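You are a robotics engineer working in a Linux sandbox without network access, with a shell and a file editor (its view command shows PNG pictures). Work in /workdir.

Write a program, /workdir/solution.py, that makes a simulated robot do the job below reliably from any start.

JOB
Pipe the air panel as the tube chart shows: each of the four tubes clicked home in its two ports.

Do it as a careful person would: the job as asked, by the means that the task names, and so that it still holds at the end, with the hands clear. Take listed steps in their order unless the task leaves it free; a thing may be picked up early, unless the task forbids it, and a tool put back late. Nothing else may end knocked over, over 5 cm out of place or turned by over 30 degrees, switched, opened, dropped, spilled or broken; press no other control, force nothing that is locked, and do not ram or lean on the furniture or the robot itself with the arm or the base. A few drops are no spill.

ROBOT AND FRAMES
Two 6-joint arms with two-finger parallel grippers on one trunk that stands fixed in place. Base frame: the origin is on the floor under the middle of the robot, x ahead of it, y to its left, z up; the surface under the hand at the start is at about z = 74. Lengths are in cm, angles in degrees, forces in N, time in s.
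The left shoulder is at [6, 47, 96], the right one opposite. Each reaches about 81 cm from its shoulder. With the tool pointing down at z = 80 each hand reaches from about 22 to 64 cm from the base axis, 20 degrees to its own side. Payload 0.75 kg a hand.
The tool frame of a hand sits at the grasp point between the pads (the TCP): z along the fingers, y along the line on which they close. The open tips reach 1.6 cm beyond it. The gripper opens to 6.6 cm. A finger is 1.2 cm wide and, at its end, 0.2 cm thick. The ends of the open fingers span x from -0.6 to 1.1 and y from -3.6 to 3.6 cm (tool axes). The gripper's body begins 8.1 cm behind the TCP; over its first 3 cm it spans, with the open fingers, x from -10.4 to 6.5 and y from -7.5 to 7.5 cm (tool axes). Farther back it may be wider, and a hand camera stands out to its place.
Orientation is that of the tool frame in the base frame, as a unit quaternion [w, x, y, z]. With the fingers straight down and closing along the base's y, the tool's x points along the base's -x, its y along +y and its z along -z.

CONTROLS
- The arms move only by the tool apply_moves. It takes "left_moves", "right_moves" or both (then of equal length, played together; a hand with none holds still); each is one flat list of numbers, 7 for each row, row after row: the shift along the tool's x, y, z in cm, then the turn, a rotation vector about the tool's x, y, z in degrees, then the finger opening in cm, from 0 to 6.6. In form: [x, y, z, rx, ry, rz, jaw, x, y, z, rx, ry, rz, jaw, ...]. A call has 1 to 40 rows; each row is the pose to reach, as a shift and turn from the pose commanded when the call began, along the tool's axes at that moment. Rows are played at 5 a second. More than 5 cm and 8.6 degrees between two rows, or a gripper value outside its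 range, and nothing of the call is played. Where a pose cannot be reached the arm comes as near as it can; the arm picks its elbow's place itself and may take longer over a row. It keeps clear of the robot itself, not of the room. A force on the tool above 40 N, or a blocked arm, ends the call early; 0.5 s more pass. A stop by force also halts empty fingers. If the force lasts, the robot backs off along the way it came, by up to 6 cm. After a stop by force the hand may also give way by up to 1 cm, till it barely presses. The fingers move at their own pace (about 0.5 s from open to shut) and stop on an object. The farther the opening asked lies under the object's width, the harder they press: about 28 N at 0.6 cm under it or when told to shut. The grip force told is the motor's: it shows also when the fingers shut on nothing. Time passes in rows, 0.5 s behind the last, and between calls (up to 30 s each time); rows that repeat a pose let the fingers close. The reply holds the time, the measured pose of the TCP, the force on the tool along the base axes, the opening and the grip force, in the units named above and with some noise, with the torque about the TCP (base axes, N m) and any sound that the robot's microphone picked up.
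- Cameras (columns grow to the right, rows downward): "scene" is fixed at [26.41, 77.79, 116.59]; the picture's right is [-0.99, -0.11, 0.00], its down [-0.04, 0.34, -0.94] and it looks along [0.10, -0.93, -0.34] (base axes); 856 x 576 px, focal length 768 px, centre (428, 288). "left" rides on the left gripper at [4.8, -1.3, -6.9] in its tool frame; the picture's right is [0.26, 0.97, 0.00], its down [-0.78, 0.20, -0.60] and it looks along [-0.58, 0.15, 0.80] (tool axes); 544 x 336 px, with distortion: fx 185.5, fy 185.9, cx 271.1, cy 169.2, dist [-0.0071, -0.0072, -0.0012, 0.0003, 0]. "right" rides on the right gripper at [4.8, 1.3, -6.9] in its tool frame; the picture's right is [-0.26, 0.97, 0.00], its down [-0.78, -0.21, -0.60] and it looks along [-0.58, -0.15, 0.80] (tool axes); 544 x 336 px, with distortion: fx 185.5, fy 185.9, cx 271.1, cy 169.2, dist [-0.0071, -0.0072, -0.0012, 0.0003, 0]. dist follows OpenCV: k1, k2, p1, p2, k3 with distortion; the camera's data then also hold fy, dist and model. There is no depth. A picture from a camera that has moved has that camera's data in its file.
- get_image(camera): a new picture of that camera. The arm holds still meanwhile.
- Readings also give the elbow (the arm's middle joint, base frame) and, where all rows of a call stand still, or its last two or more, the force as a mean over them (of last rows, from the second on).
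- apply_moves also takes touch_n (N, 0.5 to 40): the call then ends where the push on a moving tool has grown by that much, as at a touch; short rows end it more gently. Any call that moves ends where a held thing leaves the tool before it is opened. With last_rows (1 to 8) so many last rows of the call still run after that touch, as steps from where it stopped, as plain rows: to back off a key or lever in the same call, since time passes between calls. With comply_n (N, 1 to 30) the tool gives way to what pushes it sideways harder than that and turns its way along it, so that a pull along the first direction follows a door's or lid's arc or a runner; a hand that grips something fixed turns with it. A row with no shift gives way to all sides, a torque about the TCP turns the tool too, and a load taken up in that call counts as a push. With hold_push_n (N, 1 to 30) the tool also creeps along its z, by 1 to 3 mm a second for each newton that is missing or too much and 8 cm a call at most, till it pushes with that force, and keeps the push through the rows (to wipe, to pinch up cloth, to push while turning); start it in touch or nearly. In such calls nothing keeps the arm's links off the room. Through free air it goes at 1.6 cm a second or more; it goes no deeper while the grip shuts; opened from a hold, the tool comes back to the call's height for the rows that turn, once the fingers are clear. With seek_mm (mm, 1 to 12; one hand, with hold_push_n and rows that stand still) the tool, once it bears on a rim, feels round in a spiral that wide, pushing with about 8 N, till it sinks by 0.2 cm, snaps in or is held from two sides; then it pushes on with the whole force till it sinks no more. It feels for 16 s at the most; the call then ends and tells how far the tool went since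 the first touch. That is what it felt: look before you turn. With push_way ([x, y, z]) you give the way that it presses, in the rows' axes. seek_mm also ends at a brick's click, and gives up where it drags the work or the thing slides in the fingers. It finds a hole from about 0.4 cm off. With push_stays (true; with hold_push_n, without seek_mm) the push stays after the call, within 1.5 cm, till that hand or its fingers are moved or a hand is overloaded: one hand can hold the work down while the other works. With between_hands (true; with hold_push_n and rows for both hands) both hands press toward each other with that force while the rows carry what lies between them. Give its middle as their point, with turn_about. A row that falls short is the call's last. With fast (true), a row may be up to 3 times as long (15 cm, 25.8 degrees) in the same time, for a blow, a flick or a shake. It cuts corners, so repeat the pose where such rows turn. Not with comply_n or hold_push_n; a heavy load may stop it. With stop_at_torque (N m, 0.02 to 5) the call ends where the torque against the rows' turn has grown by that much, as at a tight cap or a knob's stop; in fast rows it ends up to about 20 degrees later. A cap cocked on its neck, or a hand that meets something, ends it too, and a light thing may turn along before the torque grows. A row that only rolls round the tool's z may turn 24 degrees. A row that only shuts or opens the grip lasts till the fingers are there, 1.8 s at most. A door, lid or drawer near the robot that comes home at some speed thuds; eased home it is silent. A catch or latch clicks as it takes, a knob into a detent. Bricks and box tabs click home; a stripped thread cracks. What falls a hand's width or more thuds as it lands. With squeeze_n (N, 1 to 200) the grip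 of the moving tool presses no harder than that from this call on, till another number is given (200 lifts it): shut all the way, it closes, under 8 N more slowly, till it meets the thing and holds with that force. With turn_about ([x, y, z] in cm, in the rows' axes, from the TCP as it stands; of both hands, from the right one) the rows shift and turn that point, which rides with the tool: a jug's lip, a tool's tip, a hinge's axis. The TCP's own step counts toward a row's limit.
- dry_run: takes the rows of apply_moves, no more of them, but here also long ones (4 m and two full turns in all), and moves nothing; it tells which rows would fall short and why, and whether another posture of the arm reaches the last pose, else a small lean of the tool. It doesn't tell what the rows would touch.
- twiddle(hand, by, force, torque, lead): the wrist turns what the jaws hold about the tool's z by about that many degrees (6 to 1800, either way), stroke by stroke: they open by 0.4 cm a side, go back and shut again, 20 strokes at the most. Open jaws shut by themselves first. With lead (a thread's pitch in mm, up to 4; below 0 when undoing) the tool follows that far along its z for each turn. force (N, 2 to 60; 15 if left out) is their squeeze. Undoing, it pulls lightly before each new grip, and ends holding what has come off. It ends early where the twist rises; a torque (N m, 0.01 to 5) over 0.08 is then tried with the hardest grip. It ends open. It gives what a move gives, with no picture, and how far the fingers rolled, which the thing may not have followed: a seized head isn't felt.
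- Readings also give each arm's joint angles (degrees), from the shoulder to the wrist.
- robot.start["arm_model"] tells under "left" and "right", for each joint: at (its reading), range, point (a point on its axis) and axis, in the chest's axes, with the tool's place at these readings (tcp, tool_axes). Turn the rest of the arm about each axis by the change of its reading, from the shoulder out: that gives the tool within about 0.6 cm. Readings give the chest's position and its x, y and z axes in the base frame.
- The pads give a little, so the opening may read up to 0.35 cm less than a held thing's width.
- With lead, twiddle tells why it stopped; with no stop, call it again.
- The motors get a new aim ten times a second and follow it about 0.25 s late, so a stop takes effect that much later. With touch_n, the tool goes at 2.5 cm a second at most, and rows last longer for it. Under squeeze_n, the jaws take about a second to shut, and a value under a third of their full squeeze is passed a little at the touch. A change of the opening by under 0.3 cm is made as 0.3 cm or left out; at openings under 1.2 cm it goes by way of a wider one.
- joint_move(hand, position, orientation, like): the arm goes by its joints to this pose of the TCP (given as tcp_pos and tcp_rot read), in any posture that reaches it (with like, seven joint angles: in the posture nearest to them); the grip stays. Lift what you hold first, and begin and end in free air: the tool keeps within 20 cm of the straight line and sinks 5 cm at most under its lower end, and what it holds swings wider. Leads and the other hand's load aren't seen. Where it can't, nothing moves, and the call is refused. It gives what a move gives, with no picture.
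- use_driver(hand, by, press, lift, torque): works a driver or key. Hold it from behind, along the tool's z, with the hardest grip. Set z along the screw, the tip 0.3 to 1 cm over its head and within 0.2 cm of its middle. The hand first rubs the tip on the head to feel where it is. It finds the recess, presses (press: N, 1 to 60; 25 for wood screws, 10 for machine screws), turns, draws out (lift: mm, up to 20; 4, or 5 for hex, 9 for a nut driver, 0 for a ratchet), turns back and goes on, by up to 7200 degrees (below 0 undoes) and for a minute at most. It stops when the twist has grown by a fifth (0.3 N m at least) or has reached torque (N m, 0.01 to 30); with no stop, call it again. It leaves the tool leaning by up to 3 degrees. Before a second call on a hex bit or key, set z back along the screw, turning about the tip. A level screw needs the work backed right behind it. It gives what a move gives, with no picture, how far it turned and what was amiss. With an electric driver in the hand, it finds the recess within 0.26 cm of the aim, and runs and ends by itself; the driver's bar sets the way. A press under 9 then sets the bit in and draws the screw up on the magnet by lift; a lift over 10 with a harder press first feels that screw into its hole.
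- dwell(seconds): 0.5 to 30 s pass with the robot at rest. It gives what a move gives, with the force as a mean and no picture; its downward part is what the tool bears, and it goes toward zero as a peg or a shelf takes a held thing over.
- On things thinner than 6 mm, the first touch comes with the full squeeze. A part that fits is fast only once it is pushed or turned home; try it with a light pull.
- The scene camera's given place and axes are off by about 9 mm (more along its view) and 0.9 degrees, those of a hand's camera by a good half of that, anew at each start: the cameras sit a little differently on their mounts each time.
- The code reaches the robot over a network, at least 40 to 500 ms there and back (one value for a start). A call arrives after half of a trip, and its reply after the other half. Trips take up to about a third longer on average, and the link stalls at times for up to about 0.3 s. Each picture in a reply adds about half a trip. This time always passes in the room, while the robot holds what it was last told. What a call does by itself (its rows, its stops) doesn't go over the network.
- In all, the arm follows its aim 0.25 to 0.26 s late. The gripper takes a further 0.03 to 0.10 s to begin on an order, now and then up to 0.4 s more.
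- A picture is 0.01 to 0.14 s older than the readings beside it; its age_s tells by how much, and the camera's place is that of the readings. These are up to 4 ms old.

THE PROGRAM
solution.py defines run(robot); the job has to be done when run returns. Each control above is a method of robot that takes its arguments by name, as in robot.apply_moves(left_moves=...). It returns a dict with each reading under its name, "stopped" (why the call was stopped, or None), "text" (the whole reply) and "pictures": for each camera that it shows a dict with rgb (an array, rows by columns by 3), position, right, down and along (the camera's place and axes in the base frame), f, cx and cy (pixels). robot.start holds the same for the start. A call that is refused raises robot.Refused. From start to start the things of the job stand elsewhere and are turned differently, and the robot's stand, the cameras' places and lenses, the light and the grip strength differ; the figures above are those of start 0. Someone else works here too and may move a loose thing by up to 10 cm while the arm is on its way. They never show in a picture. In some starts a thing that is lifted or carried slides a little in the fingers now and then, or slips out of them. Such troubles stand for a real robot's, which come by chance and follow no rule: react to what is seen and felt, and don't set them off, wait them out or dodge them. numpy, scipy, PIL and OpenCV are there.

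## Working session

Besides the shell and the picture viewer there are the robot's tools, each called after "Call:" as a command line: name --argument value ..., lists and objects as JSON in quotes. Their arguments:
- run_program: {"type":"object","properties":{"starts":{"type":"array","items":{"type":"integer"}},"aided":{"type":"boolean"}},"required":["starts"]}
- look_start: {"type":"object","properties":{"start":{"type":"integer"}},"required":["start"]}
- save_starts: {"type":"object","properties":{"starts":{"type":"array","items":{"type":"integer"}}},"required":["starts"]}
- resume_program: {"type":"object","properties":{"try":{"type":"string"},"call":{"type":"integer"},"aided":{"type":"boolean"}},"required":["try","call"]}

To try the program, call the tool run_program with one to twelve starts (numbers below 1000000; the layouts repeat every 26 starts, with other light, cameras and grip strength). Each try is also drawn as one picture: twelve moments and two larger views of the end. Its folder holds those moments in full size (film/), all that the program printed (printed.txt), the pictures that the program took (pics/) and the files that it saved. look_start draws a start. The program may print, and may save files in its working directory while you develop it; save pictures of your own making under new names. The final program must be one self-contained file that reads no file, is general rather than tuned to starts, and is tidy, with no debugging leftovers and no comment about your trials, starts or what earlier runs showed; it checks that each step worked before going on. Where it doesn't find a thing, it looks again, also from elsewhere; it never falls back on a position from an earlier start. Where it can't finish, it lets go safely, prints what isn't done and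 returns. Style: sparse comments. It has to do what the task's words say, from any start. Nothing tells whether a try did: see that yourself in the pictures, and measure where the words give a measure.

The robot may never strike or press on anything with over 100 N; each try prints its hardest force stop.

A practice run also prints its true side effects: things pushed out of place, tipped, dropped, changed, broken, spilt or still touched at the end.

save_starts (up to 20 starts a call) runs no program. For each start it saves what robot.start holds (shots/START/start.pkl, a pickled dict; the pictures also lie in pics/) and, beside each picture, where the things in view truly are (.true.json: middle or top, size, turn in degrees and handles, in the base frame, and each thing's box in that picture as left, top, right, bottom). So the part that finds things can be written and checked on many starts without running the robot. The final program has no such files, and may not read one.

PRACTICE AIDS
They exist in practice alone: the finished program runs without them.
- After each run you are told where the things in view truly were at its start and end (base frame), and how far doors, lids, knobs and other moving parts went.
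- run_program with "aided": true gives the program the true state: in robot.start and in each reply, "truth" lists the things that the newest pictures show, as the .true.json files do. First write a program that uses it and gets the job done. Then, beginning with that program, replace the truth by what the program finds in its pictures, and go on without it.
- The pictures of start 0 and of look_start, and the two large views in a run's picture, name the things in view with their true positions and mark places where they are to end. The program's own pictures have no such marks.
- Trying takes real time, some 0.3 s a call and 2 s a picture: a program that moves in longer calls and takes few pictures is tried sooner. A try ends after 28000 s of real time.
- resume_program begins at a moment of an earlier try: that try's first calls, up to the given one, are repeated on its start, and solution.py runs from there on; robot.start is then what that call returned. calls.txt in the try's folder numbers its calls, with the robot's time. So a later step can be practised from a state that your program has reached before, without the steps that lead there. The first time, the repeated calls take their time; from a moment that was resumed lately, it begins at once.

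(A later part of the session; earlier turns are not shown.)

Call:
run_program --starts '[2,8,11,7,17,19,21,5,0,14,3,10]' --aided true

```text
start 2: the program ran to its end; ended at 853 s after 492 calls; force stops 0; side effects: none; picture: runs/016_start2/film.png
truly, at the start (base frame, cm): blue air tube middle [35.4, -17.8, 74.7]; blue tube plug middle [35.2, -1.4, 74.8], turned 87.0 degrees; blue tube plug middle [36.6, -34.1, 74.7], turned 3.0 degrees; yellow air tube middle [33.0, -0.8, 74.4]; yellow tube plug middle [33.8, 15.6, 74.7], turned 3.0 degrees; yellow tube plug middle [31.5, -17.1, 74.7], turned 0.0 degrees; red air tube middle [35.9, -8.2, 74.4]; red tube plug middle [40.0, 7.7, 74.8], turned 168.0 degrees; red tube plug middle [31.3, -23.9, 74.8], turned -15.0 degrees; green air tube middle [52.9, 3.9, 77.0]; green tube plug middle [40.2, -4.9, 75.3], turned -63.0 degrees; green tube plug middle [66.2, 13.0, 74.8], turned 128.0 degrees; cylinder barrel middle [50.0, -49.5, 78.8], turned -90.0 degrees; stepped seal middle [38.5, -49.5, 74.5], turned -90.0 degrees; magnet ring middle [28.5, -49.5, 74.4], turned -90.0 degrees; tube chart middle [74.0, -13.2, 87.3], turned -89.0 degrees
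truly, at the end (base frame, cm): blue air tube middle [51.7, 4.4, 88.1]; blue tube plug middle [55.7, 11.0, 80.2], turned -108.0 degrees; blue tube plug middle [47.3, -3.0, 80.2], turned 26.0 degrees; yellow air tube middle [47.4, 6.2, 88.7]; yellow tube plug middle [47.3, 11.0, 80.2], turned -146.0 degrees; yellow tube plug middle [47.3, 1.5, 80.2], turned -45.0 degrees; red air tube middle [51.6, -7.6, 88.7]; red tube plug middle [47.3, -7.5, 80.2], turned -108.0 degrees; red tube plug middle [55.7, -8.0, 80.2], turned 21.0 degrees; green air tube middle [52.0, -16.5, 88.6]; green tube plug middle [47.3, -12.0, 80.2], turned -95.0 degrees; green tube plug middle [55.7, -21.0, 80.2], turned 4.0 degrees; magnet ring middle [28.5, -49.5, 74.4], turned -90.0 degrees; service box middle [40.5, 42.5, 75.8], turned -90.0 degrees; stepped seal middle [38.5, -49.5, 74.5], turned -90.0 degrees; cylinder barrel middle [50.0, -49.5, 78.8], turned -90.0 degrees
not clicked: []
troubles: []

start 8: the program ran to its end; ended at 998 s after 526 calls; force stops 0; side effects: none; picture: runs/016_start8/film.png
truly, at the start (base frame, cm): blue air tube middle [34.8, 16.6, 74.4]; blue tube plug middle [34.0, 33.0, 74.7], turned 16.0 degrees; blue tube plug middle [35.4, 0.3, 74.7], turned 16.0 degrees; yellow air tube middle [27.0, 17.6, 74.4]; yellow tube plug middle [28.7, 34.0, 74.7], turned 1.0 degrees; yellow tube plug middle [24.8, 1.4, 74.7], turned -10.0 degrees; red air tube middle [40.0, 9.2, 76.2]; red tube plug middle [36.0, 21.7, 74.7], turned -7.0 degrees; red tube plug middle [51.7, 8.8, 76.8], turned -84.0 degrees; green air tube middle [38.7, 1.0, 74.9]; green tube plug middle [28.0, 8.7, 74.9], turned -95.0 degrees; green tube plug middle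 [38.2, -13.2, 74.8], turned -20.0 degrees; service box middle [40.5, 57.5, 75.8], turned -90.0 degrees; magnet ring middle [28.5, -34.5, 74.4], turned -90.0 degrees; stepped seal middle [38.5, -34.5, 74.5], turned -90.0 degrees; cylinder barrel middle [50.0, -34.5, 78.8], turned -90.0 degrees
truly, at the end (base frame, cm): blue air tube middle [52.4, 19.0, 88.0]; blue tube plug middle [47.3, 12.0, 80.2], turned -151.0 degrees; blue tube plug middle [55.7, 26.0, 80.2], turned -127.0 degrees; yellow air tube middle [47.4, 21.2, 88.7]; yellow tube plug middle [47.3, 26.0, 80.2], turned -140.0 degrees; yellow tube plug middle [47.3, 16.5, 80.2], turned -35.0 degrees; red air tube middle [51.9, 7.4, 88.9]; red tube plug middle [47.3, 7.5, 80.2], turned -154.0 degrees; red tube plug middle [55.7, 7.0, 80.2], turned -81.0 degrees; green air tube middle [52.0, -1.5, 88.5]; green tube plug middle [55.7, -6.0, 80.2], turned 177.0 degrees; green tube plug middle [47.3, 3.0, 80.2], turned 25.0 degrees; magnet ring middle [28.5, -34.5, 74.4], turned -90.0 degrees; stepped seal middle [38.5, -34.5, 74.5], turned -90.0 degrees; cylinder barrel middle [50.0, -34.5, 78.8], turned -90.0 degrees
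not clicked: []
troubles: []

start 11: the program ran to its end; ended at 1128 s after 1382 calls; force stops 0; side effects: none; picture: runs/016_start11/film.png
truly, at the start (base frame, cm): blue air tube middle [41.6, 7.3, 76.9]; blue tube plug middle [38.5, 21.2, 74.7], turned -10.0 degrees; blue tube plug middle [53.1, 0.0, 75.8], turned -118.0 degrees; yellow air tube middle [28.3, 2.0, 74.7]; yellow tube plug middle [23.8, 17.3, 74.7], turned 4.0 degrees; yellow tube plug middle [38.3, -10.4, 74.8], turned -134.0 degrees; red air tube middle [35.1, 1.0, 74.4]; red tube plug middle [35.2, 17.4, 74.7], turned -5.0 degrees; red tube plug middle [35.8, -15.4, 74.7], turned 4.0 degrees; green air tube middle [27.3, -6.1, 74.4]; green tube plug middle [30.1, 10.0, 74.7], turned 144.0 degrees; green tube plug middle [24.0, -22.2, 74.7], turned 60.0 degrees; tube chart middle [75.0, -1.1, 87.3], turned -90.0 degrees; service box middle [40.5, 47.5, 75.8], turned -90.0 degrees
truly, at the end (base frame, cm): blue air tube middle [41.6, 7.3, 76.9]; blue tube plug middle [38.5, 21.2, 74.7], turned -10.0 degrees; blue tube plug middle [53.1, 0.0, 75.8], turned -118.0 degrees; yellow air tube middle [28.3, 2.0, 74.7]; yellow tube plug middle [23.8, 17.3, 74.7], turned 4.0 degrees; yellow tube plug middle [38.3, -10.4, 74.8], turned -134.0 degrees; red air tube middle [35.1, 1.0, 74.4]; red tube plug middle [35.2, 17.4, 74.7], turned -5.0 degrees; red tube plug middle [35.8, -15.4, 74.7], turned 4.0 degrees; green air tube middle [27.3, -6.1, 74.4]; green tube plug middle [30.1, 10.0, 74.7], turned 144.0 degrees; green tube plug middle [24.0, -22.2, 74.7], turned 60.0 degrees; tube chart middle [75.0, -1.1, 87.3], turned -90.0 degrees; service box middle [40.5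, 47.5, 75.8], turned -90.0 degrees
verlook 6.61 is not a number from 0 to ', 'withdraw 6.61 is not a number from 0 to ', 'overlook 6.61 is not a number from 0 to ', 'withdraw 6.61 is not a number from 0 to ', 'overlook 6.61 is not a number from 0 to ', 'withdraw 6.61 is not a number from 0 to ', 'overlook 6.61 is not a number from 0 to ', 'withdraw 6.61 is not a number from 0 to ', 'overlook 6.61 is not a number from 0 to ', 'withdraw 6.61 is not a number from 0 to ', 'overlook 6.61 is not a number from 0 to ', 'withdraw 6.61 is not a number from 0 to ', 'overlook 6.61 is not a number from 0 to ', 'withdraw 6.61 is not a number from 0 to ', 'overlook 6.61 is not a number from 0 to ', 'withdraw 6.61 is not a number from 0 to ', 'overlook 6.61 is not a number from 0 to ', 'withdraw 6.61 is not a number from 0 to ', 'overlook 6.61 is not a number from 0 to ', 'withdraw 6.61 is not a number from 0 to ', '6.61 is not a number from 0 to 6.6', 'overlook 6.61 is not a number from 0 to ', 'withdraw 6.61 is not a number from 0 to ', 'overlook 6.61 is not a number from 0 to ', 'withdraw 6.61 is not a number from 0 to ', 'overlook 6.61 is not a number from 0 to ', 'withdraw 6.61 is not a number from 0 to ', 'overlook 6.61 is not a number from 0 to ', 'withdraw 6.61 is not a number from 0 to ', 'overlook 6.61 is not a number from 0 to ', 'withdraw 6.61 is not a number from 0 to ', 'overlook 6.61 is not a number from 0 to ', 'withdraw 6.61 is not a number from 0 to ', 'overlook 6.61 is not a number from 0 to ', 'withdraw 6.61 is not a number from 0 to ', 'overlook 6.61 is not a number from 0 to ', 'withdraw 6.61 is not a number from 0 to ', 'overlook 6.61 is not a number from 0 to ', 'withdraw 6.61 is not a number from 0 to ', 'overlook 6.61 is not a number from 0 to ', 'withdraw 6.61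 is not a number from 0 to ', 'overlook 6.61 is not a number from 0 to ', 'withdraw 6.61 is not a number from 0 to ', 'overlook 6.61 is not a number from 0 to ', 'withdraw 6.61 is not a number from 0 to ', 'overlook 6.61 is not a number from 0 to ', 'withdraw 6.61 is not a number from 0 to ', 'overlook 6.61 is not a number from 0 to ', 'withdraw 6.61 is not a number from 0 to ', 'overlook 6.61 is not a number from 0 to ', 'withdraw 6.61 is not a number from 0 to ', 'overlook 6.61 is not a number from 0 to ', 'withdraw 6.61 is not a number from 0 to ', 'overlook 6.61 is not a number from 0 to ', 'withdraw 6.61 is not a number from 0 to ', 'overlook 6.61 is not a number from 0 to ', 'withdraw 6.61 is not a number from 0 to ']

start 7: the program ran to its end; ended at 927 s after 485 calls; force stops 0; side effects: none; picture: runs/016_start7/film.png
truly, at the start (base frame, cm): blue air tube middle [39.1, -11.2, 74.6]; blue tube plug middle [31.3, 2.9, 74.8], turned -133.0 degrees; blue tube plug middle [43.9, -26.8, 74.8], turned 16.0 degrees; yellow air tube middle [26.6, -11.4, 74.4]; yellow tube plug middle [24.2, 4.8, 74.7], turned 15.0 degrees; yellow tube plug middle [28.4, -27.7, 74.7], turned 15.0 degrees; red air tube middle [37.6, 4.1, 74.4]; red tube plug middle [36.9, 20.4, 74.7], turned 14.0 degrees; red tube plug middle [38.3, -12.3, 74.7], turned 2.0 degrees; green air tube middle [30.4, 0.7, 74.4]; green tube plug middle [29.8, 17.1, 74.7], turned 140.0 degrees; green tube plug middle [30.5, -15.7, 74.7], turned 10.0 degrees; tube chart middle [72.7, 4.7, 87.3], turned -88.0 degrees; service box middle [40.5, 47.5, 75.8], turned -90.0 degrees; magnet ring middle [28.5, -44.5, 74.4], turned -90.0 degrees; stepped seal middle [38.5, -44.5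, 74.5], turned -90.0 degrees
truly, at the end (base frame, cm): blue air tube middle [51.1, 8.6, 88.1]; blue tube plug middle [47.3, 2.0, 80.2], turned -45.0 degrees; blue tube plug middle [55.7, 16.0, 80.2], turned -154.0 degrees; yellow air tube middle [47.3, 11.5, 88.7]; yellow tube plug middle [47.3, 16.0, 80.2], turned -92.0 degrees; yellow tube plug middle [47.3, 6.5, 80.2], turned 26.0 degrees; red air tube middle [51.7, -2.6, 88.8]; red tube plug middle [47.3, -2.5, 80.2], turned 162.0 degrees; red tube plug middle [55.7, -3.0, 80.2], turned 92.0 degrees; green air tube middle [51.7, -11.4, 88.6]; green tube plug middle [47.3, -7.0, 80.2], turned -99.0 degrees; green tube plug middle [55.7, -16.0, 80.2], turned 5.0 degrees; magnet ring middle [28.5, -44.5, 74.4], turned -90.0 degrees; stepped seal middle [38.5, -44.5, 74.5], turned -90.0 degrees; cylinder barrel middle [50.0, -44.5, 78.8], turned -90.0 degrees; service box middle [40.5, 47.5, 75.8], turned -90.0 degrees
not clicked: []
troubles: []

start 17: the program ran to its end; ended at 775 s after 1368 calls; force stops 0; side effects: none; picture: runs/016_start17/film.png
truly, at the start (base frame, cm): blue air tube middle [36.6, 9.5, 74.7]; blue tube plug middle [41.5, 25.1, 74.7], turned 152.0 degrees; blue tube plug middle [32.7, -6.4, 74.7], turned -11.0 degrees; yellow air tube middle [29.3, -4.9, 74.4]; yellow tube plug middle [24.5, 10.8, 74.7], turned 92.0 degrees; yellow tube plug middle [33.7, -20.7, 74.7], turned 26.0 degrees; red air tube middle [37.9, 3.3, 74.4]; red tube plug middle [36.0, 19.6, 74.7], turned 22.0 degrees; red tube plug middle [39.1, -13.0, 74.7], turned 27.0 degrees; green air tube middle [27.4, -5.0, 74.7]; green tube plug middle [28.4, 11.4, 74.8], turned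 87.0 degrees; green tube plug middle [26.0, -21.3, 74.7], turned 12.0 degrees; stepped seal middle [38.5, -39.5, 74.5], turned -90.0 degrees; magnet ring middle [28.5, -39.5, 74.4], turned -90.0 degrees; cylinder barrel middle [50.0, -39.5, 78.8], turned -90.0 degrees; tube chart middle [71.5, 0.0, 87.3], turned -88.0 degrees
truly, at the end (base frame, cm): blue air tube middle [36.6, 9.5, 74.7]; blue tube plug middle [41.5, 25.1, 74.7], turned 152.0 degrees; blue tube plug middle [32.7, -6.4, 74.7], turned -11.0 degrees; yellow air tube middle [29.3, -4.9, 74.4]; yellow tube plug middle [24.5, 10.8, 74.7], turned 92.0 degrees; yellow tube plug middle [33.7, -20.7, 74.7], turned 26.0 degrees; red air tube middle [37.9, 3.3, 74.4]; red tube plug middle [36.0, 19.6, 74.7], turned 22.0 degrees; red tube plug middle [39.1, -13.0, 74.7], turned 27.0 degrees; green air tube middle [27.4, -5.0, 74.7]; green tube plug middle [28.4, 11.4, 74.8], turned 87.0 degrees; green tube plug middle [26.0, -21.3, 74.7], turned 12.0 degrees; stepped seal middle [38.5, -39.5, 74.5], turned -90.0 degrees; magnet ring middle [28.5, -39.5, 74.4], turned -90.0 degrees; cylinder barrel middle [50.0, -39.5, 78.8], turned -90.0 degrees; tube chart middle [71.5, 0.0, 87.3], turned -88.0 degrees
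verlook 6.61 is not a number from 0 to ', 'withdraw 6.61 is not a number from 0 to ', 'overlook 6.61 is not a number from 0 to ', 'withdraw 6.61 is not a number from 0 to ', 'overlook 6.61 is not a number from 0 to ', 'withdraw 6.61 is not a number from 0 to ', 'overlook 6.61 is not a number from 0 to ', 'withdraw 6.61 is not a number from 0 to ', 'overlook 6.61 is not a number from 0 to ', 'withdraw 6.61 is not a number from 0 to ', 'overlook 6.61 is not a number from 0 to ', 'withdraw 6.61 is not a number from 0 to ', 'overlook 6.61 is not a number from 0 to ', 'withdraw 6.61 is not a number from 0 to ', 'overlook 6.61 is not a number from 0 to ', 'withdraw 6.61 is not a number from 0 to ', 'overlook 6.61 is not a number from 0 to ', 'withdraw 6.61 is not a number from 0 to ', 'overlook 6.61 is not a number from 0 to ', 'withdraw 6.61 is not a number from 0 to ', '6.61 is not a number from 0 to 6.6', 'overlook 6.61 is not a number from 0 to ', 'withdraw 6.61 is not a number from 0 to ', 'overlook 6.61 is not a number from 0 to ', 'withdraw 6.61 is not a number from 0 to ', 'overlook 6.61 is not a number from 0 to ', 'withdraw 6.61 is not a number from 0 to ', 'overlook 6.61 is not a number from 0 to ', 'withdraw 6.61 is not a number from 0 to ', 'overlook 6.61 is not a number from 0 to ', 'withdraw 6.61 is not a number from 0 to ', 'overlook 6.61 is not a number from 0 to ', 'withdraw 6.61 is not a number from 0 to ', 'overlook 6.61 is not a number from 0 to ', 'withdraw 6.61 is not a number from 0 to ', 'overlook 6.61 is not a number from 0 to ', 'withdraw 6.61 is not a number from 0 to ', 'overlook 6.61 is not a number from 0 to ', 'withdraw 6.61 is not a number from 0 to ', 'overlook 6.61 is not a number from 0 to ', 'withdraw 6.61 is not a number from 0 to ', 'overlook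 6.61 is not a number from 0 to ', 'withdraw 6.61 is not a number from 0 to ', 'overlook 6.61 is not a number from 0 to ', 'withdraw 6.61 is not a number from 0 to ', 'overlook 6.61 is not a number from 0 to ', 'withdraw 6.61 is not a number from 0 to ', 'overlook 6.61 is not a number from 0 to ', 'withdraw 6.61 is not a number from 0 to ', 'overlook 6.61 is not a number from 0 to ', 'withdraw 6.61 is not a number from 0 to ', 'overlook 6.61 is not a number from 0 to ', 'withdraw 6.61 is not a number from 0 to ', 'overlook 6.61 is not a number from 0 to ', 'withdraw 6.61 is not a number from 0 to ', 'overlook 6.61 is not a number from 0 to ', 'withdraw 6.61 is not a number from 0 to ']

start 19: the program ran to its end; ended at 915 s after 505 calls; force stops 0; side effects: none; picture: runs/016_start19/film.png
truly, at the start (base frame, cm): blue air tube middle [35.2, 10.2, 74.7]; blue tube plug middle [31.9, 26.3, 74.8], turned -175.0 degrees; blue tube plug middle [39.5, -5.6, 74.7], turned 18.0 degrees; yellow air tube middle [32.8, 10.3, 74.4]; yellow tube plug middle [37.0, 26.0, 74.7], turned -4.0 degrees; yellow tube plug middle [26.2, -4.6, 74.7], turned -36.0 degrees; red air tube middle [35.8, -0.7, 74.4]; red tube plug middle [37.0, 15.7, 74.7], turned 41.0 degrees; red tube plug middle [34.8, -17.0, 74.7], turned 0.0 degrees; green air tube middle [30.9, -8.7, 74.7]; green tube plug middle [25.5, 6.8, 74.8], turned 110.0 degrees; green tube plug middle [34.3, -24.7, 74.7], turned -143.0 degrees; service box middle [40.5, 52.5, 75.8], turned -90.0 degrees; magnet ring middle [28.5, -39.5, 74.4], turned -90.0 degrees; stepped seal middle [38.5, -39.5, 74.5], turned -90.0 degrees; cylinder barrel middle [50.0, -39.5, 78.8], turned -90.0 degrees
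truly, at the end (base frame, cm): blue air tube middle [51.4, 13.3, 88.1]; blue tube plug middle [55.7, 21.0, 80.2], turned 106.0 degrees; blue tube plug middle [47.3, 7.0, 80.2], turned -11.0 degrees; yellow air tube middle [47.3, 16.3, 88.7]; yellow tube plug middle [47.3, 21.0, 80.2], turned -157.0 degrees; yellow tube plug middle [47.3, 11.5, 80.2], turned -47.0 degrees; red air tube middle [51.7, 1.6, 88.7]; red tube plug middle [47.3, 2.5, 80.2], turned -160.0 degrees; red tube plug middle [55.7, 2.0, 80.2], turned 21.0 degrees; green air tube middle [51.4, -6.4, 88.5]; green tube plug middle [55.7, -11.0, 80.2], turned -11.0 degrees; green tube plug middle [47.3, -2.0, 80.2], turned 22.0 degrees; magnet ring middle [28.5, -39.5, 74.4], turned -90.0 degrees; stepped seal middle [38.5, -39.5, 74.5], turned -90.0 degrees; cylinder barrel middle [50.0, -39.5, 78.8], turned -90.0 degrees; service box middle [40.5, 52.5, 75.8], turned -90.0 degrees
not clicked: []
troubles: ['stopped in row 5 (left hand): the held t']

start 21: the program ran to its end; ended at 792 s after 451 calls; force stops 0; side effects: none; picture: runs/016_start21/film.png
truly, at the start (base frame, cm): blue air tube middle [34.3, -4.6, 74.4]; blue tube plug middle [35.3, 11.8, 74.7], turned 40.0 degrees; blue tube plug middle [33.1, -20.9, 74.7], turned 6.0 degrees; yellow air tube middle [27.9, 0.6, 74.4]; yellow tube plug middle [30.3, 16.9, 74.7], turned -2.0 degrees; yellow tube plug middle [24.9, -15.5, 74.7], turned -2.0 degrees; red air tube middle [35.6, -12.6, 74.4]; red tube plug middle [36.6, 3.8, 74.7], turned 4.0 degrees; red tube plug middle [34.4, -28.9, 74.7], turned 3.0 degrees; green air tube middle [37.1, -17.2, 74.8]; green tube plug middle [31.5, -1.8, 74.8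], turned -171.0 degrees; green tube plug middle [42.4, -32.8, 74.7], turned 19.0 degrees; cylinder barrel middle [50.0, -49.5, 78.8], turned -90.0 degrees; stepped seal middle [38.5, -49.5, 74.5], turned -90.0 degrees; magnet ring middle [28.5, -49.5, 74.4], turned -90.0 degrees; tube chart middle [72.9, -10.0, 87.3], turned -86.0 degrees
truly, at the end (base frame, cm): blue air tube middle [51.8, 4.1, 88.1]; blue tube plug middle [55.7, 11.0, 80.2], turned -179.0 degrees; blue tube plug middle [47.3, -3.0, 80.2], turned -24.0 degrees; yellow air tube middle [48.0, 6.0, 88.8]; yellow tube plug middle [47.3, 11.0, 80.2], turned 111.0 degrees; yellow tube plug middle [47.3, 1.5, 80.2], turned 45.0 degrees; red air tube middle [51.8, -8.0, 88.7]; red tube plug middle [55.7, -8.0, 80.2], turned 147.0 degrees; red tube plug middle [47.3, -7.5, 80.2], turned -28.0 degrees; green air tube middle [52.1, -16.2, 88.6]; green tube plug middle [47.3, -12.0, 80.2], turned 139.0 degrees; green tube plug middle [55.7, -21.0, 80.2], turned 107.0 degrees; magnet ring middle [28.5, -49.5, 74.4], turned -90.0 degrees; service box middle [40.5, 42.5, 75.8], turned -90.0 degrees; stepped seal middle [38.5, -49.5, 74.5], turned -90.0 degrees; cylinder barrel middle [50.0, -49.5, 78.8], turned -90.0 degrees
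not clicked: []
troubles: []

start 5: the program ran to its end; ended at 938 s after 536 calls; force stops 0; side effects: none; picture: runs/016_start5/film.png
truly, at the start (base frame, cm): blue air tube middle [32.3, 0.9, 74.4]; blue tube plug middle [31.4, 17.3, 74.7], turned -180.0 degrees; blue tube plug middle [33.2, -15.5, 74.7], turned 2.0 degrees; yellow air tube middle [29.5, 14.5, 75.1]; yellow tube plug middle [33.5, 30.0, 74.8], turned 174.0 degrees; yellow tube plug middle [21.3, 0.6, 74.7], turned -36.0 degrees; red air tube middle [38.9, 0.3, 74.4]; red tube plug middle [39.4, 16.7, 74.7], turned 4.0 degrees; red tube plug middle [38.3, -16.1, 74.7], turned 2.0 degrees; green air tube middle [28.9, 10.3, 74.4]; green tube plug middle [28.6, 26.7, 74.7], turned 53.0 degrees; green tube plug middle [28.6, -6.1, 74.7], turned 11.0 degrees; stepped seal middle [38.5, -34.5, 74.5], turned -90.0 degrees; magnet ring middle [28.5, -34.5, 74.4], turned -90.0 degrees; cylinder barrel middle [50.0, -34.5, 78.8], turned -90.0 degrees; service box middle [40.5, 57.5, 75.8], turned -90.0 degrees
truly, at the end (base frame, cm): blue air tube middle [51.9, 19.0, 88.1]; blue tube plug middle [55.7, 26.0, 80.2], turned 146.0 degrees; blue tube plug middle [47.3, 12.0, 80.2], turned 24.0 degrees; yellow air tube middle [47.5, 21.1, 88.8]; yellow tube plug middle [47.3, 16.5, 80.2], turned 91.0 degrees; yellow tube plug middle [47.3, 26.0, 80.2], turned 28.0 degrees; red air tube middle [51.8, 7.0, 88.8]; red tube plug middle [55.7, 7.0, 80.2], turned 84.0 degrees; red tube plug middle [47.3, 7.5, 80.2], turned 25.0 degrees; green air tube middle [51.7, -1.5, 88.6]; green tube plug middle [47.3, 3.0, 80.2], turned -157.0 degrees; green tube plug middle [55.7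, -6.0, 80.2], turned 1.0 degrees; magnet ring middle [28.5, -34.5, 74.4], turned -90.0 degrees; stepped seal middle [38.5, -34.5, 74.5], turned -90.0 degrees; cylinder barrel middle [50.0, -34.5, 78.8], turned -90.0 degrees
not clicked: []
troubles: ['the plug does not stand in the port', 'the plug left the fingers']

start 0: the program ran to its end; ended at 976 s after 438 calls; force stops 0; side effects: none; picture: runs/016_start0/film.png
truly, at the start (base frame, cm): blue air tube middle [34.1, -13.1, 74.4]; blue tube plug middle [33.2, 3.2, 74.7], turned 11.0 degrees; blue tube plug middle [35.0, -29.5, 74.7], turned 11.0 degrees; yellow air tube middle [29.2, 4.8, 74.6]; yellow tube plug middle [33.4, 20.6, 74.7], turned -7.0 degrees; yellow tube plug middle [24.8, -11.0, 74.8], turned 78.0 degrees; red air tube middle [38.2, -6.0, 74.4]; red tube plug middle [38.3, 10.4, 74.7], turned 5.0 degrees; red tube plug middle [38.1, -22.4, 74.7], turned 3.0 degrees; green air tube middle [26.5, -5.5, 74.4]; green tube plug middle [27.1, 10.9, 74.7], turned 57.0 degrees; green tube plug middle [25.3, -21.9, 74.7], turned 6.0 degrees; magnet ring middle [28.5, -44.5, 74.4], turned -90.0 degrees; stepped seal middle [38.5, -44.5, 74.5], turned -90.0 degrees; cylinder barrel middle [50.0, -44.5, 78.8], turned -90.0 degrees; service box middle [40.5, 47.5, 75.8], turned -90.0 degrees
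truly, at the end (base frame, cm): blue air tube middle [51.9, 9.2, 88.1]; blue tube plug middle [55.7, 16.0, 80.2], turned -164.0 degrees; blue tube plug middle [47.3, 2.0, 80.2], turned 22.0 degrees; yellow air tube middle [47.3, 11.1, 88.7]; yellow tube plug middle [47.3, 16.0, 80.2], turned -156.0 degrees; yellow tube plug middle [47.3, 6.5, 80.2], turned -49.0 degrees; red air tube middle [51.7, -2.6, 88.8]; red tube plug middle [47.3, -2.5, 80.2], turned -168.0 degrees; red tube plug middle [55.7, -3.0, 80.2], turned 26.0 degrees; green air tube middle [51.8, -11.6, 88.6]; green tube plug middle [47.3, -7.0, 80.2], turned -161.0 degrees; green tube plug middle [55.7, -16.0, 80.2], turned -6.0 degrees; magnet ring middle [28.5, -44.5, 74.4], turned -90.0 degrees; stepped seal middle [38.5, -44.5, 74.5], turned -90.0 degrees; cylinder barrel middle [50.0, -44.5, 78.8], turned -90.0 degrees; service box middle [40.5, 47.5, 75.8], turned -90.0 degrees
not clicked: []
troubles: []

start 14: the program ran to its end; ended at 1105 s after 541 calls; force stops 0; side effects: none; picture: runs/016_start14/film.png
truly, at the start (base frame, cm): blue air tube middle [33.2, -2.2, 74.4]; blue tube plug middle [30.4, 14.0, 74.7], turned 17.0 degrees; blue tube plug middle [35.8, -18.3, 74.7], turned 17.0 degrees; yellow air tube middle [23.3, -20.5, 74.4]; yellow tube plug middle [23.1, -4.1, 74.7], turned -15.0 degrees; yellow tube plug middle [23.2, -37.0, 74.8], turned -179.0 degrees; red air tube middle [37.5, -3.7, 74.4]; red tube plug middle [35.5, 12.6, 74.7], turned 13.0 degrees; red tube plug middle [39.5, -19.9, 74.7], turned 11.0 degrees; green air tube middle [27.6, -15.1, 74.4]; green tube plug middle [27.4, 1.3, 74.8], turned 175.0 degrees; green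 tube plug middle [30.1, -31.2, 74.8], turned 17.0 degrees; cylinder barrel middle [50.0, -54.5, 78.8], turned -90.0 degrees; service box middle [40.5, 37.5, 75.8], turned -90.0 degrees; stepped seal middle [38.5, -54.5, 74.5], turned -90.0 degrees; magnet ring middle [28.5, -54.5, 74.4], turned -90.0 degrees
truly, at the end (base frame, cm): blue air tube middle [51.8, -1.0, 88.1]; blue tube plug middle [55.7, 6.0, 80.2], turned -169.0 degrees; blue tube plug middle [47.3, -8.0, 80.2], turned -31.0 degrees; yellow air tube middle [47.4, 1.3, 88.7]; yellow tube plug middle [47.3, 6.0, 80.2], turned -152.0 degrees; yellow tube plug middle [47.3, -3.5, 80.2], turned -35.0 degrees; red air tube middle [51.8, -12.8, 88.8]; red tube plug middle [47.3, -12.5, 80.2], turned 151.0 degrees; red tube plug middle [55.7, -13.0, 80.2], turned 97.0 degrees; green air tube middle [51.9, -21.7, 88.5]; green tube plug middle [55.7, -26.0, 80.2], turned 40.0 degrees; green tube plug middle [47.3, -17.0, 80.2], turned -25.0 degrees; service box middle [40.5, 37.5, 75.8], turned -90.0 degrees; magnet ring middle [28.5, -54.5, 74.4], turned -90.0 degrees; stepped seal middle [38.5, -54.5, 74.5], turned -90.0 degrees; cylinder barrel middle [50.0, -54.5, 78.8], turned -90.0 degrees
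not clicked: []
troubles: ['the stem did not go in']

start 3: the program ran to its end; ended at 1668 s after 788 calls; force stops 1, the hardest at 59 N; side effects: none; picture: runs/016_start3/film.png
truly, at the start (base frame, cm): blue air tube middle [33.8, 8.7, 74.7]; blue tube plug middle [34.8, 25.0, 74.7], turned -4.0 degrees; blue tube plug middle [32.5, -7.7, 74.8], turned 88.0 degrees; yellow air tube middle [25.2, -1.4, 74.4]; yellow tube plug middle [25.7, 15.0, 74.7], turned 4.0 degrees; yellow tube plug middle [24.0, -17.8, 74.7], turned 5.0 degrees; red air tube middle [38.5, -11.7, 74.4]; red tube plug middle [39.8, 4.6, 74.7], turned 2.0 degrees; red tube plug middle [37.1, -28.1, 74.7], turned -1.0 degrees; green air tube middle [34.1, -2.2, 74.4]; green tube plug middle [31.8, 14.1, 74.7], turned -173.0 degrees; green tube plug middle [36.5, -18.4, 74.7], turned 11.0 degrees; service box middle [40.5, 47.5, 75.8], turned -90.0 degrees; magnet ring middle [28.5, -44.5, 74.4], turned -90.0 degrees; stepped seal middle [38.5, -44.5, 74.5], turned -90.0 degrees; cylinder barrel middle [50.0, -44.5, 78.8], turned -90.0 degrees
truly, at the end (base frame, cm): blue air tube middle [51.9, 9.2, 88.1]; blue tube plug middle [55.7, 16.0, 80.2], turned -166.0 degrees; blue tube plug middle [47.3, 2.0, 80.2], turned 20.0 degrees; yellow air tube middle [47.2, 11.4, 88.7]; yellow tube plug middle [47.3, 6.5, 80.2], turned -98.0 degrees; yellow tube plug middle [47.3, 16.0, 80.2], turned 23.0 degrees; red air tube middle [51.3, -2.0, 88.6]; red tube plug middle [47.3, -2.5, 80.2], turned -29.0 degrees; red tube plug middle [55.7, -3.0, 80.2], turned 34.0 degrees; green air tube middle [55.3, -6.9, 86.1]; green tube plug middle [48.1, 0.6, 79.2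], turned -134.0 degrees; green tube plug middle [55.7, -16.0, 80.2], turned 0.0 degrees; magnet ring middle [28.5, -44.5, 74.4], turned -90.0 degrees; stepped seal middle [38.5, -44.5, 74.5], turned -90.0 degrees; cylinder barrel middle [50.0, -44.5, 78.8], turned -90.0 degrees; service box middle [40.5, 47.5, 75.8], turned -90.0 degrees
not clicked: ['B']
troubles: ['out of reach', 'gone A', 'gone B', 'row 1 steps farther than a row can; noth', 'withdraw stopped in row 5 (right hand): ', 'the plug has slid in the fingers', 'recover there is no place to lay the plu']

start 10: the program ran to its end; ended at 808 s after 448 calls; force stops 0; side effects: none; picture: runs/016_start10/film.png
truly, at the start (base frame, cm): blue air tube middle [33.6, -19.0, 74.4]; blue tube plug middle [33.9, -2.6, 74.7], turned 6.0 degrees; blue tube plug middle [33.1, -35.4, 74.7], turned 7.0 degrees; yellow air tube middle [24.0, -14.5, 74.4]; yellow tube plug middle [24.4, 1.9, 74.7], turned 5.0 degrees; yellow tube plug middle [22.9, -30.9, 74.7], turned 5.0 degrees; red air tube middle [39.6, -12.0, 74.4]; red tube plug middle [39.4, 4.5, 74.7], turned 7.0 degrees; red tube plug middle [39.8, -28.4, 74.7], turned 4.0 degrees; green air tube middle [30.4, -3.8, 74.4]; green tube plug middle [32.2, 12.5, 74.7], turned 46.0 degrees; green tube plug middle [28.0, -20.1, 74.7], turned 3.0 degrees; cylinder barrel middle [50.0, -54.5, 78.8], turned -90.0 degrees; stepped seal middle [38.5, -54.5, 74.5], turned -90.0 degrees; magnet ring middle [28.5, -54.5, 74.4], turned -90.0 degrees; tube chart middle [72.7, -5.6, 87.3], turned -93.0 degrees
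truly, at the end (base frame, cm): blue air tube middle [51.9, -0.8, 88.1]; blue tube plug middle [55.7, 6.0, 80.2], turned 179.0 degrees; blue tube plug middle [47.3, -8.0, 80.2], turned 22.0 degrees; yellow air tube middle [47.0, 1.0, 88.7]; yellow tube plug middle [47.3, 6.0, 80.2], turned -130.0 degrees; yellow tube plug middle [47.3, -3.5, 80.2], turned -85.0 degrees; red air tube middle [51.6, -12.6, 88.7]; red tube plug middle [47.3, -12.5, 80.2], turned -113.0 degrees; red tube plug middle [55.7, -13.0, 80.2], turned 1.0 degrees; green air tube middle [52.0, -20.8, 88.6]; green tube plug middle [55.7, -26.0, 80.2], turned -158.0 degrees; green tube plug middle [47.3, -17.0, 80.2], turned 70.0 degrees; service box middle [40.5, 37.5, 75.8], turned -90.0 degrees; magnet ring middle [28.5, -54.5, 74.4], turned -90.0 degrees; stepped seal middle [38.5, -54.5, 74.5], turned -90.0 degrees; cylinder barrel middle [50.0, -54.5, 78.8], turned -90.0 degrees
not clicked: []
troubles: ['stopped in row 7 (right hand): the held ']
```

```bash
cd /workdir && grep -E '====|!!!!|snap|insert|prio|lay|hoist|restate|stopped' runs/016_start3/notes.txt | cut -c1-230
```

```text
  0 p0   0s prio {'red': 0, 'green': 40, 'blue': 15, 'yellow': 15} {'red': 0, 'green': 40, 'blue': 15, 'yellow': 15} {('green', 'blue'): 1}
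  1 p0   0s ==== pipe right red [38.79 3.68 74.76] 52 [0.00 0.00 -1.00] A 2.26
 14 p3  33s insert A 80 1.12
 40 p10  98s     ['heard: snap']
 52 p14 118s prio {'red': 0, 'green': 60, 'blue': 35, 'yellow': 35} {'red': 0, 'green': 60, 'blue': 35, 'yellow': 35} {('green', 'blue'): 1}
 60 p17 130s prio {'red': 0, 'green': 60, 'blue': 35, 'yellow': 35} {'red': 0, 'green': 60, 'blue': 35, 'yellow': 35} {('green', 'blue'): 1}
 70 p20 148s prio {'red': 0, 'green': 60, 'blue': 35, 'yellow': 35} {'red': 0, 'green': 60, 'blue': 35, 'yellow': 35} {('green', 'blue'): 1}
 73 p20 148s ==== pipe left blue [31.57 -6.76 74.76] 52 [0.00 0.00 -1.00] P 38.28
 85 p23 180s insert P 20 2.35
137 p34 315s     ['heard: snap']
149 p38 333s prio {'red': 0, 'green': 35, 'blue': 0, 'yellow': 35} {'red': 0, 'green': 35, 'blue': 0, 'yellow': 35} {}
157 p41 344s prio {'red': 0, 'green': 35, 'blue': 0, 'yellow': 35} {'red': 0, 'green': 35, 'blue': 0, 'yellow': 35} {}
158 p41 344s ==== pipe left blue [37.84 20.95 75.35] 60 [0.35 -0.19 -0.92] AIR 3.55
171 p44 373s insert AIR -5 2.91
199 p51 441s     ['heard: snap']
211 p55 460s prio {'red': 0, 'green': 35, 'yellow': 35} {'red': 0, 'green': 35, 'yellow': 35} {}
219 p58 473s prio {'red': 0, 'green': 35, 'yellow': 35} {'red': 0, 'green': 35, 'yellow': 35} {}
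227 p61 488s prio {'red': 0, 'green': 35, 'yellow': 35} {'red': 0, 'green': 35, 'yellow': 35} {}
228 p61 488s ==== pipe left yellow [24.88 14.19 74.76] 52 [0.00 0.00 -1.00] PEDAL 37.42
234 p62 512s !!!! trouble out of reach
240 p62 526s restate [] [-0.08 -0.19 -1.07]
245 p65 529s prio {'red': 0, 'green': 35, 'yellow': 35} {'red': 0, 'green': 35, 'yellow': 35} {}
253 p68 542s prio {'red': 0, 'green': 35, 'yellow': 35} {'red': 0, 'green': 35, 'yellow': 35} {}
261 p71 558s prio {'red': 0, 'green': 35, 'yellow': 35} {'red': 0, 'green': 35, 'yellow': 35} {}
262 p71 558s ==== pipe right green [31.22 13.06 74.76] 60 [0.00 0.00 -1.00] B 38.62
275 p74 595s insert B 30 1.85
305 p81 672s     ['heard: snap']
317 p85 692s prio {'red': 0, 'green': 0, 'yellow': 35} {'red': 0, 'green': 0, 'yellow': 35} {}
325 p88 703s prio {'red': 0, 'green': 0, 'yellow': 35} {'red': 0, 'green': 0, 'yellow': 35} {}
333 p91 716s prio {'red': 0, 'green': 0, 'yellow': 35} {'red': 0, 'green': 0, 'yellow': 35} {}
334 p91 716s ==== pipe right green [36.13 -24.07 75.51] 52 [0.42 0.16 -0.89] PULL 1.14
346 p94 744s insert PULL 65 0.86
373 p101 810s     ['heard: snap']
385 p105 829s prio {'red': 0, 'yellow': 35} {'red': 0, 'yellow': 35} {}
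393 p108 841s prio {'red': 0, 'yellow': 35} {'red': 0, 'yellow': 35} {}
394 p108 841s ==== pipe right red [52.73 -23.42 75.52] 52 [0.79 0.27 -0.55] PUSH 14.43
407 p111 872s insert PUSH 95 9.73
436 p118 944s     ['heard: snap']
448 p122 964s !!!! trouble gone A
448 p122 964s !!!! trouble gone B
448 p122 964s prio {'red': 0, 'green': 0, 'yellow': 35} {'red': 0, 'green': 0, 'yellow': 35} {}
449 p122 964s ==== again PULL right 65
477 p128 1034s prio {'red': 0, 'green': 0, 'yellow': 35} {'red': 0, 'green': 0, 'yellow': 35} {}
478 p128 1034s ==== again PUSH right 15
492 p130 1074s !!!! trouble row 1 steps farther than a row can; nothing moved
494 p130 1078s     ['stops so far: 1, the hardest at 59 N', 'stopped in row 5 (right hand): the force on the tool passed its limit at 59 N (the readings are from after the stop); the commanded pose is now the measured one']
494 p130 1078s !!!! trouble withdraw stopped in row 5 (right hand): the force on the tool passed its limit at 59 N (the readings are from after the stop); the commanded pose is now the measured one
498 p130 1086s restate ['stops so far: 1, the hardest at 59 N'] [-0.06 0.05 -0.44]
503 p133 1089s prio {'red': 0, 'green': 0, 'yellow': 35} {'red': 0, 'green': 0, 'yellow': 35} {}
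504 p133 1089s ==== again PUSH right 70
534 p139 1165s prio {'red': 0, 'green': 0, 'yellow': 35} {'red': 0, 'green': 0, 'yellow': 35} {}
542 p142 1177s prio {'red': 0, 'green': 0, 'yellow': 35} {'red': 0, 'green': 0, 'yellow': 35} {}
550 p145 1190s prio {'red': 0, 'green': 0, 'yellow': 35} {'red': 0, 'green': 0, 'yellow': 35} {}
551 p145 1190s ==== pipe right red [46.32 -2.61 81.13] 52 [0.99 0.09 -0.07] A 1.46
564 p148 1219s insert A 80 1.22
568 p150 1229s !!!! trouble the plug has slid in the fingers
568 p150 1229s !!!! trouble recover there is no place to lay the plug
578 p153 1247s prio {'red': 0, 'green': 0, 'yellow': 35} {'red': 0, 'green': 0, 'yellow': 35} {}
586 p156 1259s prio {'red': 0, 'green': 0, 'yellow': 35} {'red': 0, 'green': 0, 'yellow': 35} {}
594 p159 1272s prio {'red': 0, 'green': 0, 'yellow': 35} {'red': 0, 'green': 0, 'yellow': 35} {}
595 p159 1272s ==== pipe left red [43.72 -3.66 80.74] 52 [0.92 -0.39 0.04] A 6.53
611 p164 1306s insert A -10 3.02
640 p171 1375s     ['heard: snap', 'stops so far: 1, the hardest at 59 N']
652 p175 1392s prio {'green': 0, 'yellow': 20} {'green': 0, 'yellow': 20} {}
660 p178 1404s prio {'green': 0, 'yellow': 20} {'green': 0, 'yellow': 20} {}
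668 p181 1417s prio {'green': 0, 'yellow': 20} {'green': 0, 'yellow': 20} {}
669 p181 1417s ==== pipe left yellow [22.90 -16.72 74.76] 52 [-0.26 0.01 -0.97] PEDAL 24.36
681 p184 1449s insert PEDAL 40 0.56
705 p189 1510s     ['heard: snap', 'stops so far: 1, the hardest at 59 N']
717 p193 1528s prio {'green': 0, 'yellow': 0} {'green': 0, 'yellow': 0} {}
725 p196 1539s prio {'green': 0, 'yellow': 0} {'green': 0, 'yellow': 0} {}
733 p199 1551s prio {'green': 0, 'yellow': 0} {'green': 0, 'yellow': 0} {}
734 p199 1551s ==== pipe left yellow [27.70 19.55 75.47] 52 [0.36 0.26 -0.90] X 3.59
746 p202 1578s insert X -10 3.19
775 p209 1648s     ['heard: snap', 'stops so far: 1, the hardest at 59 N']
```

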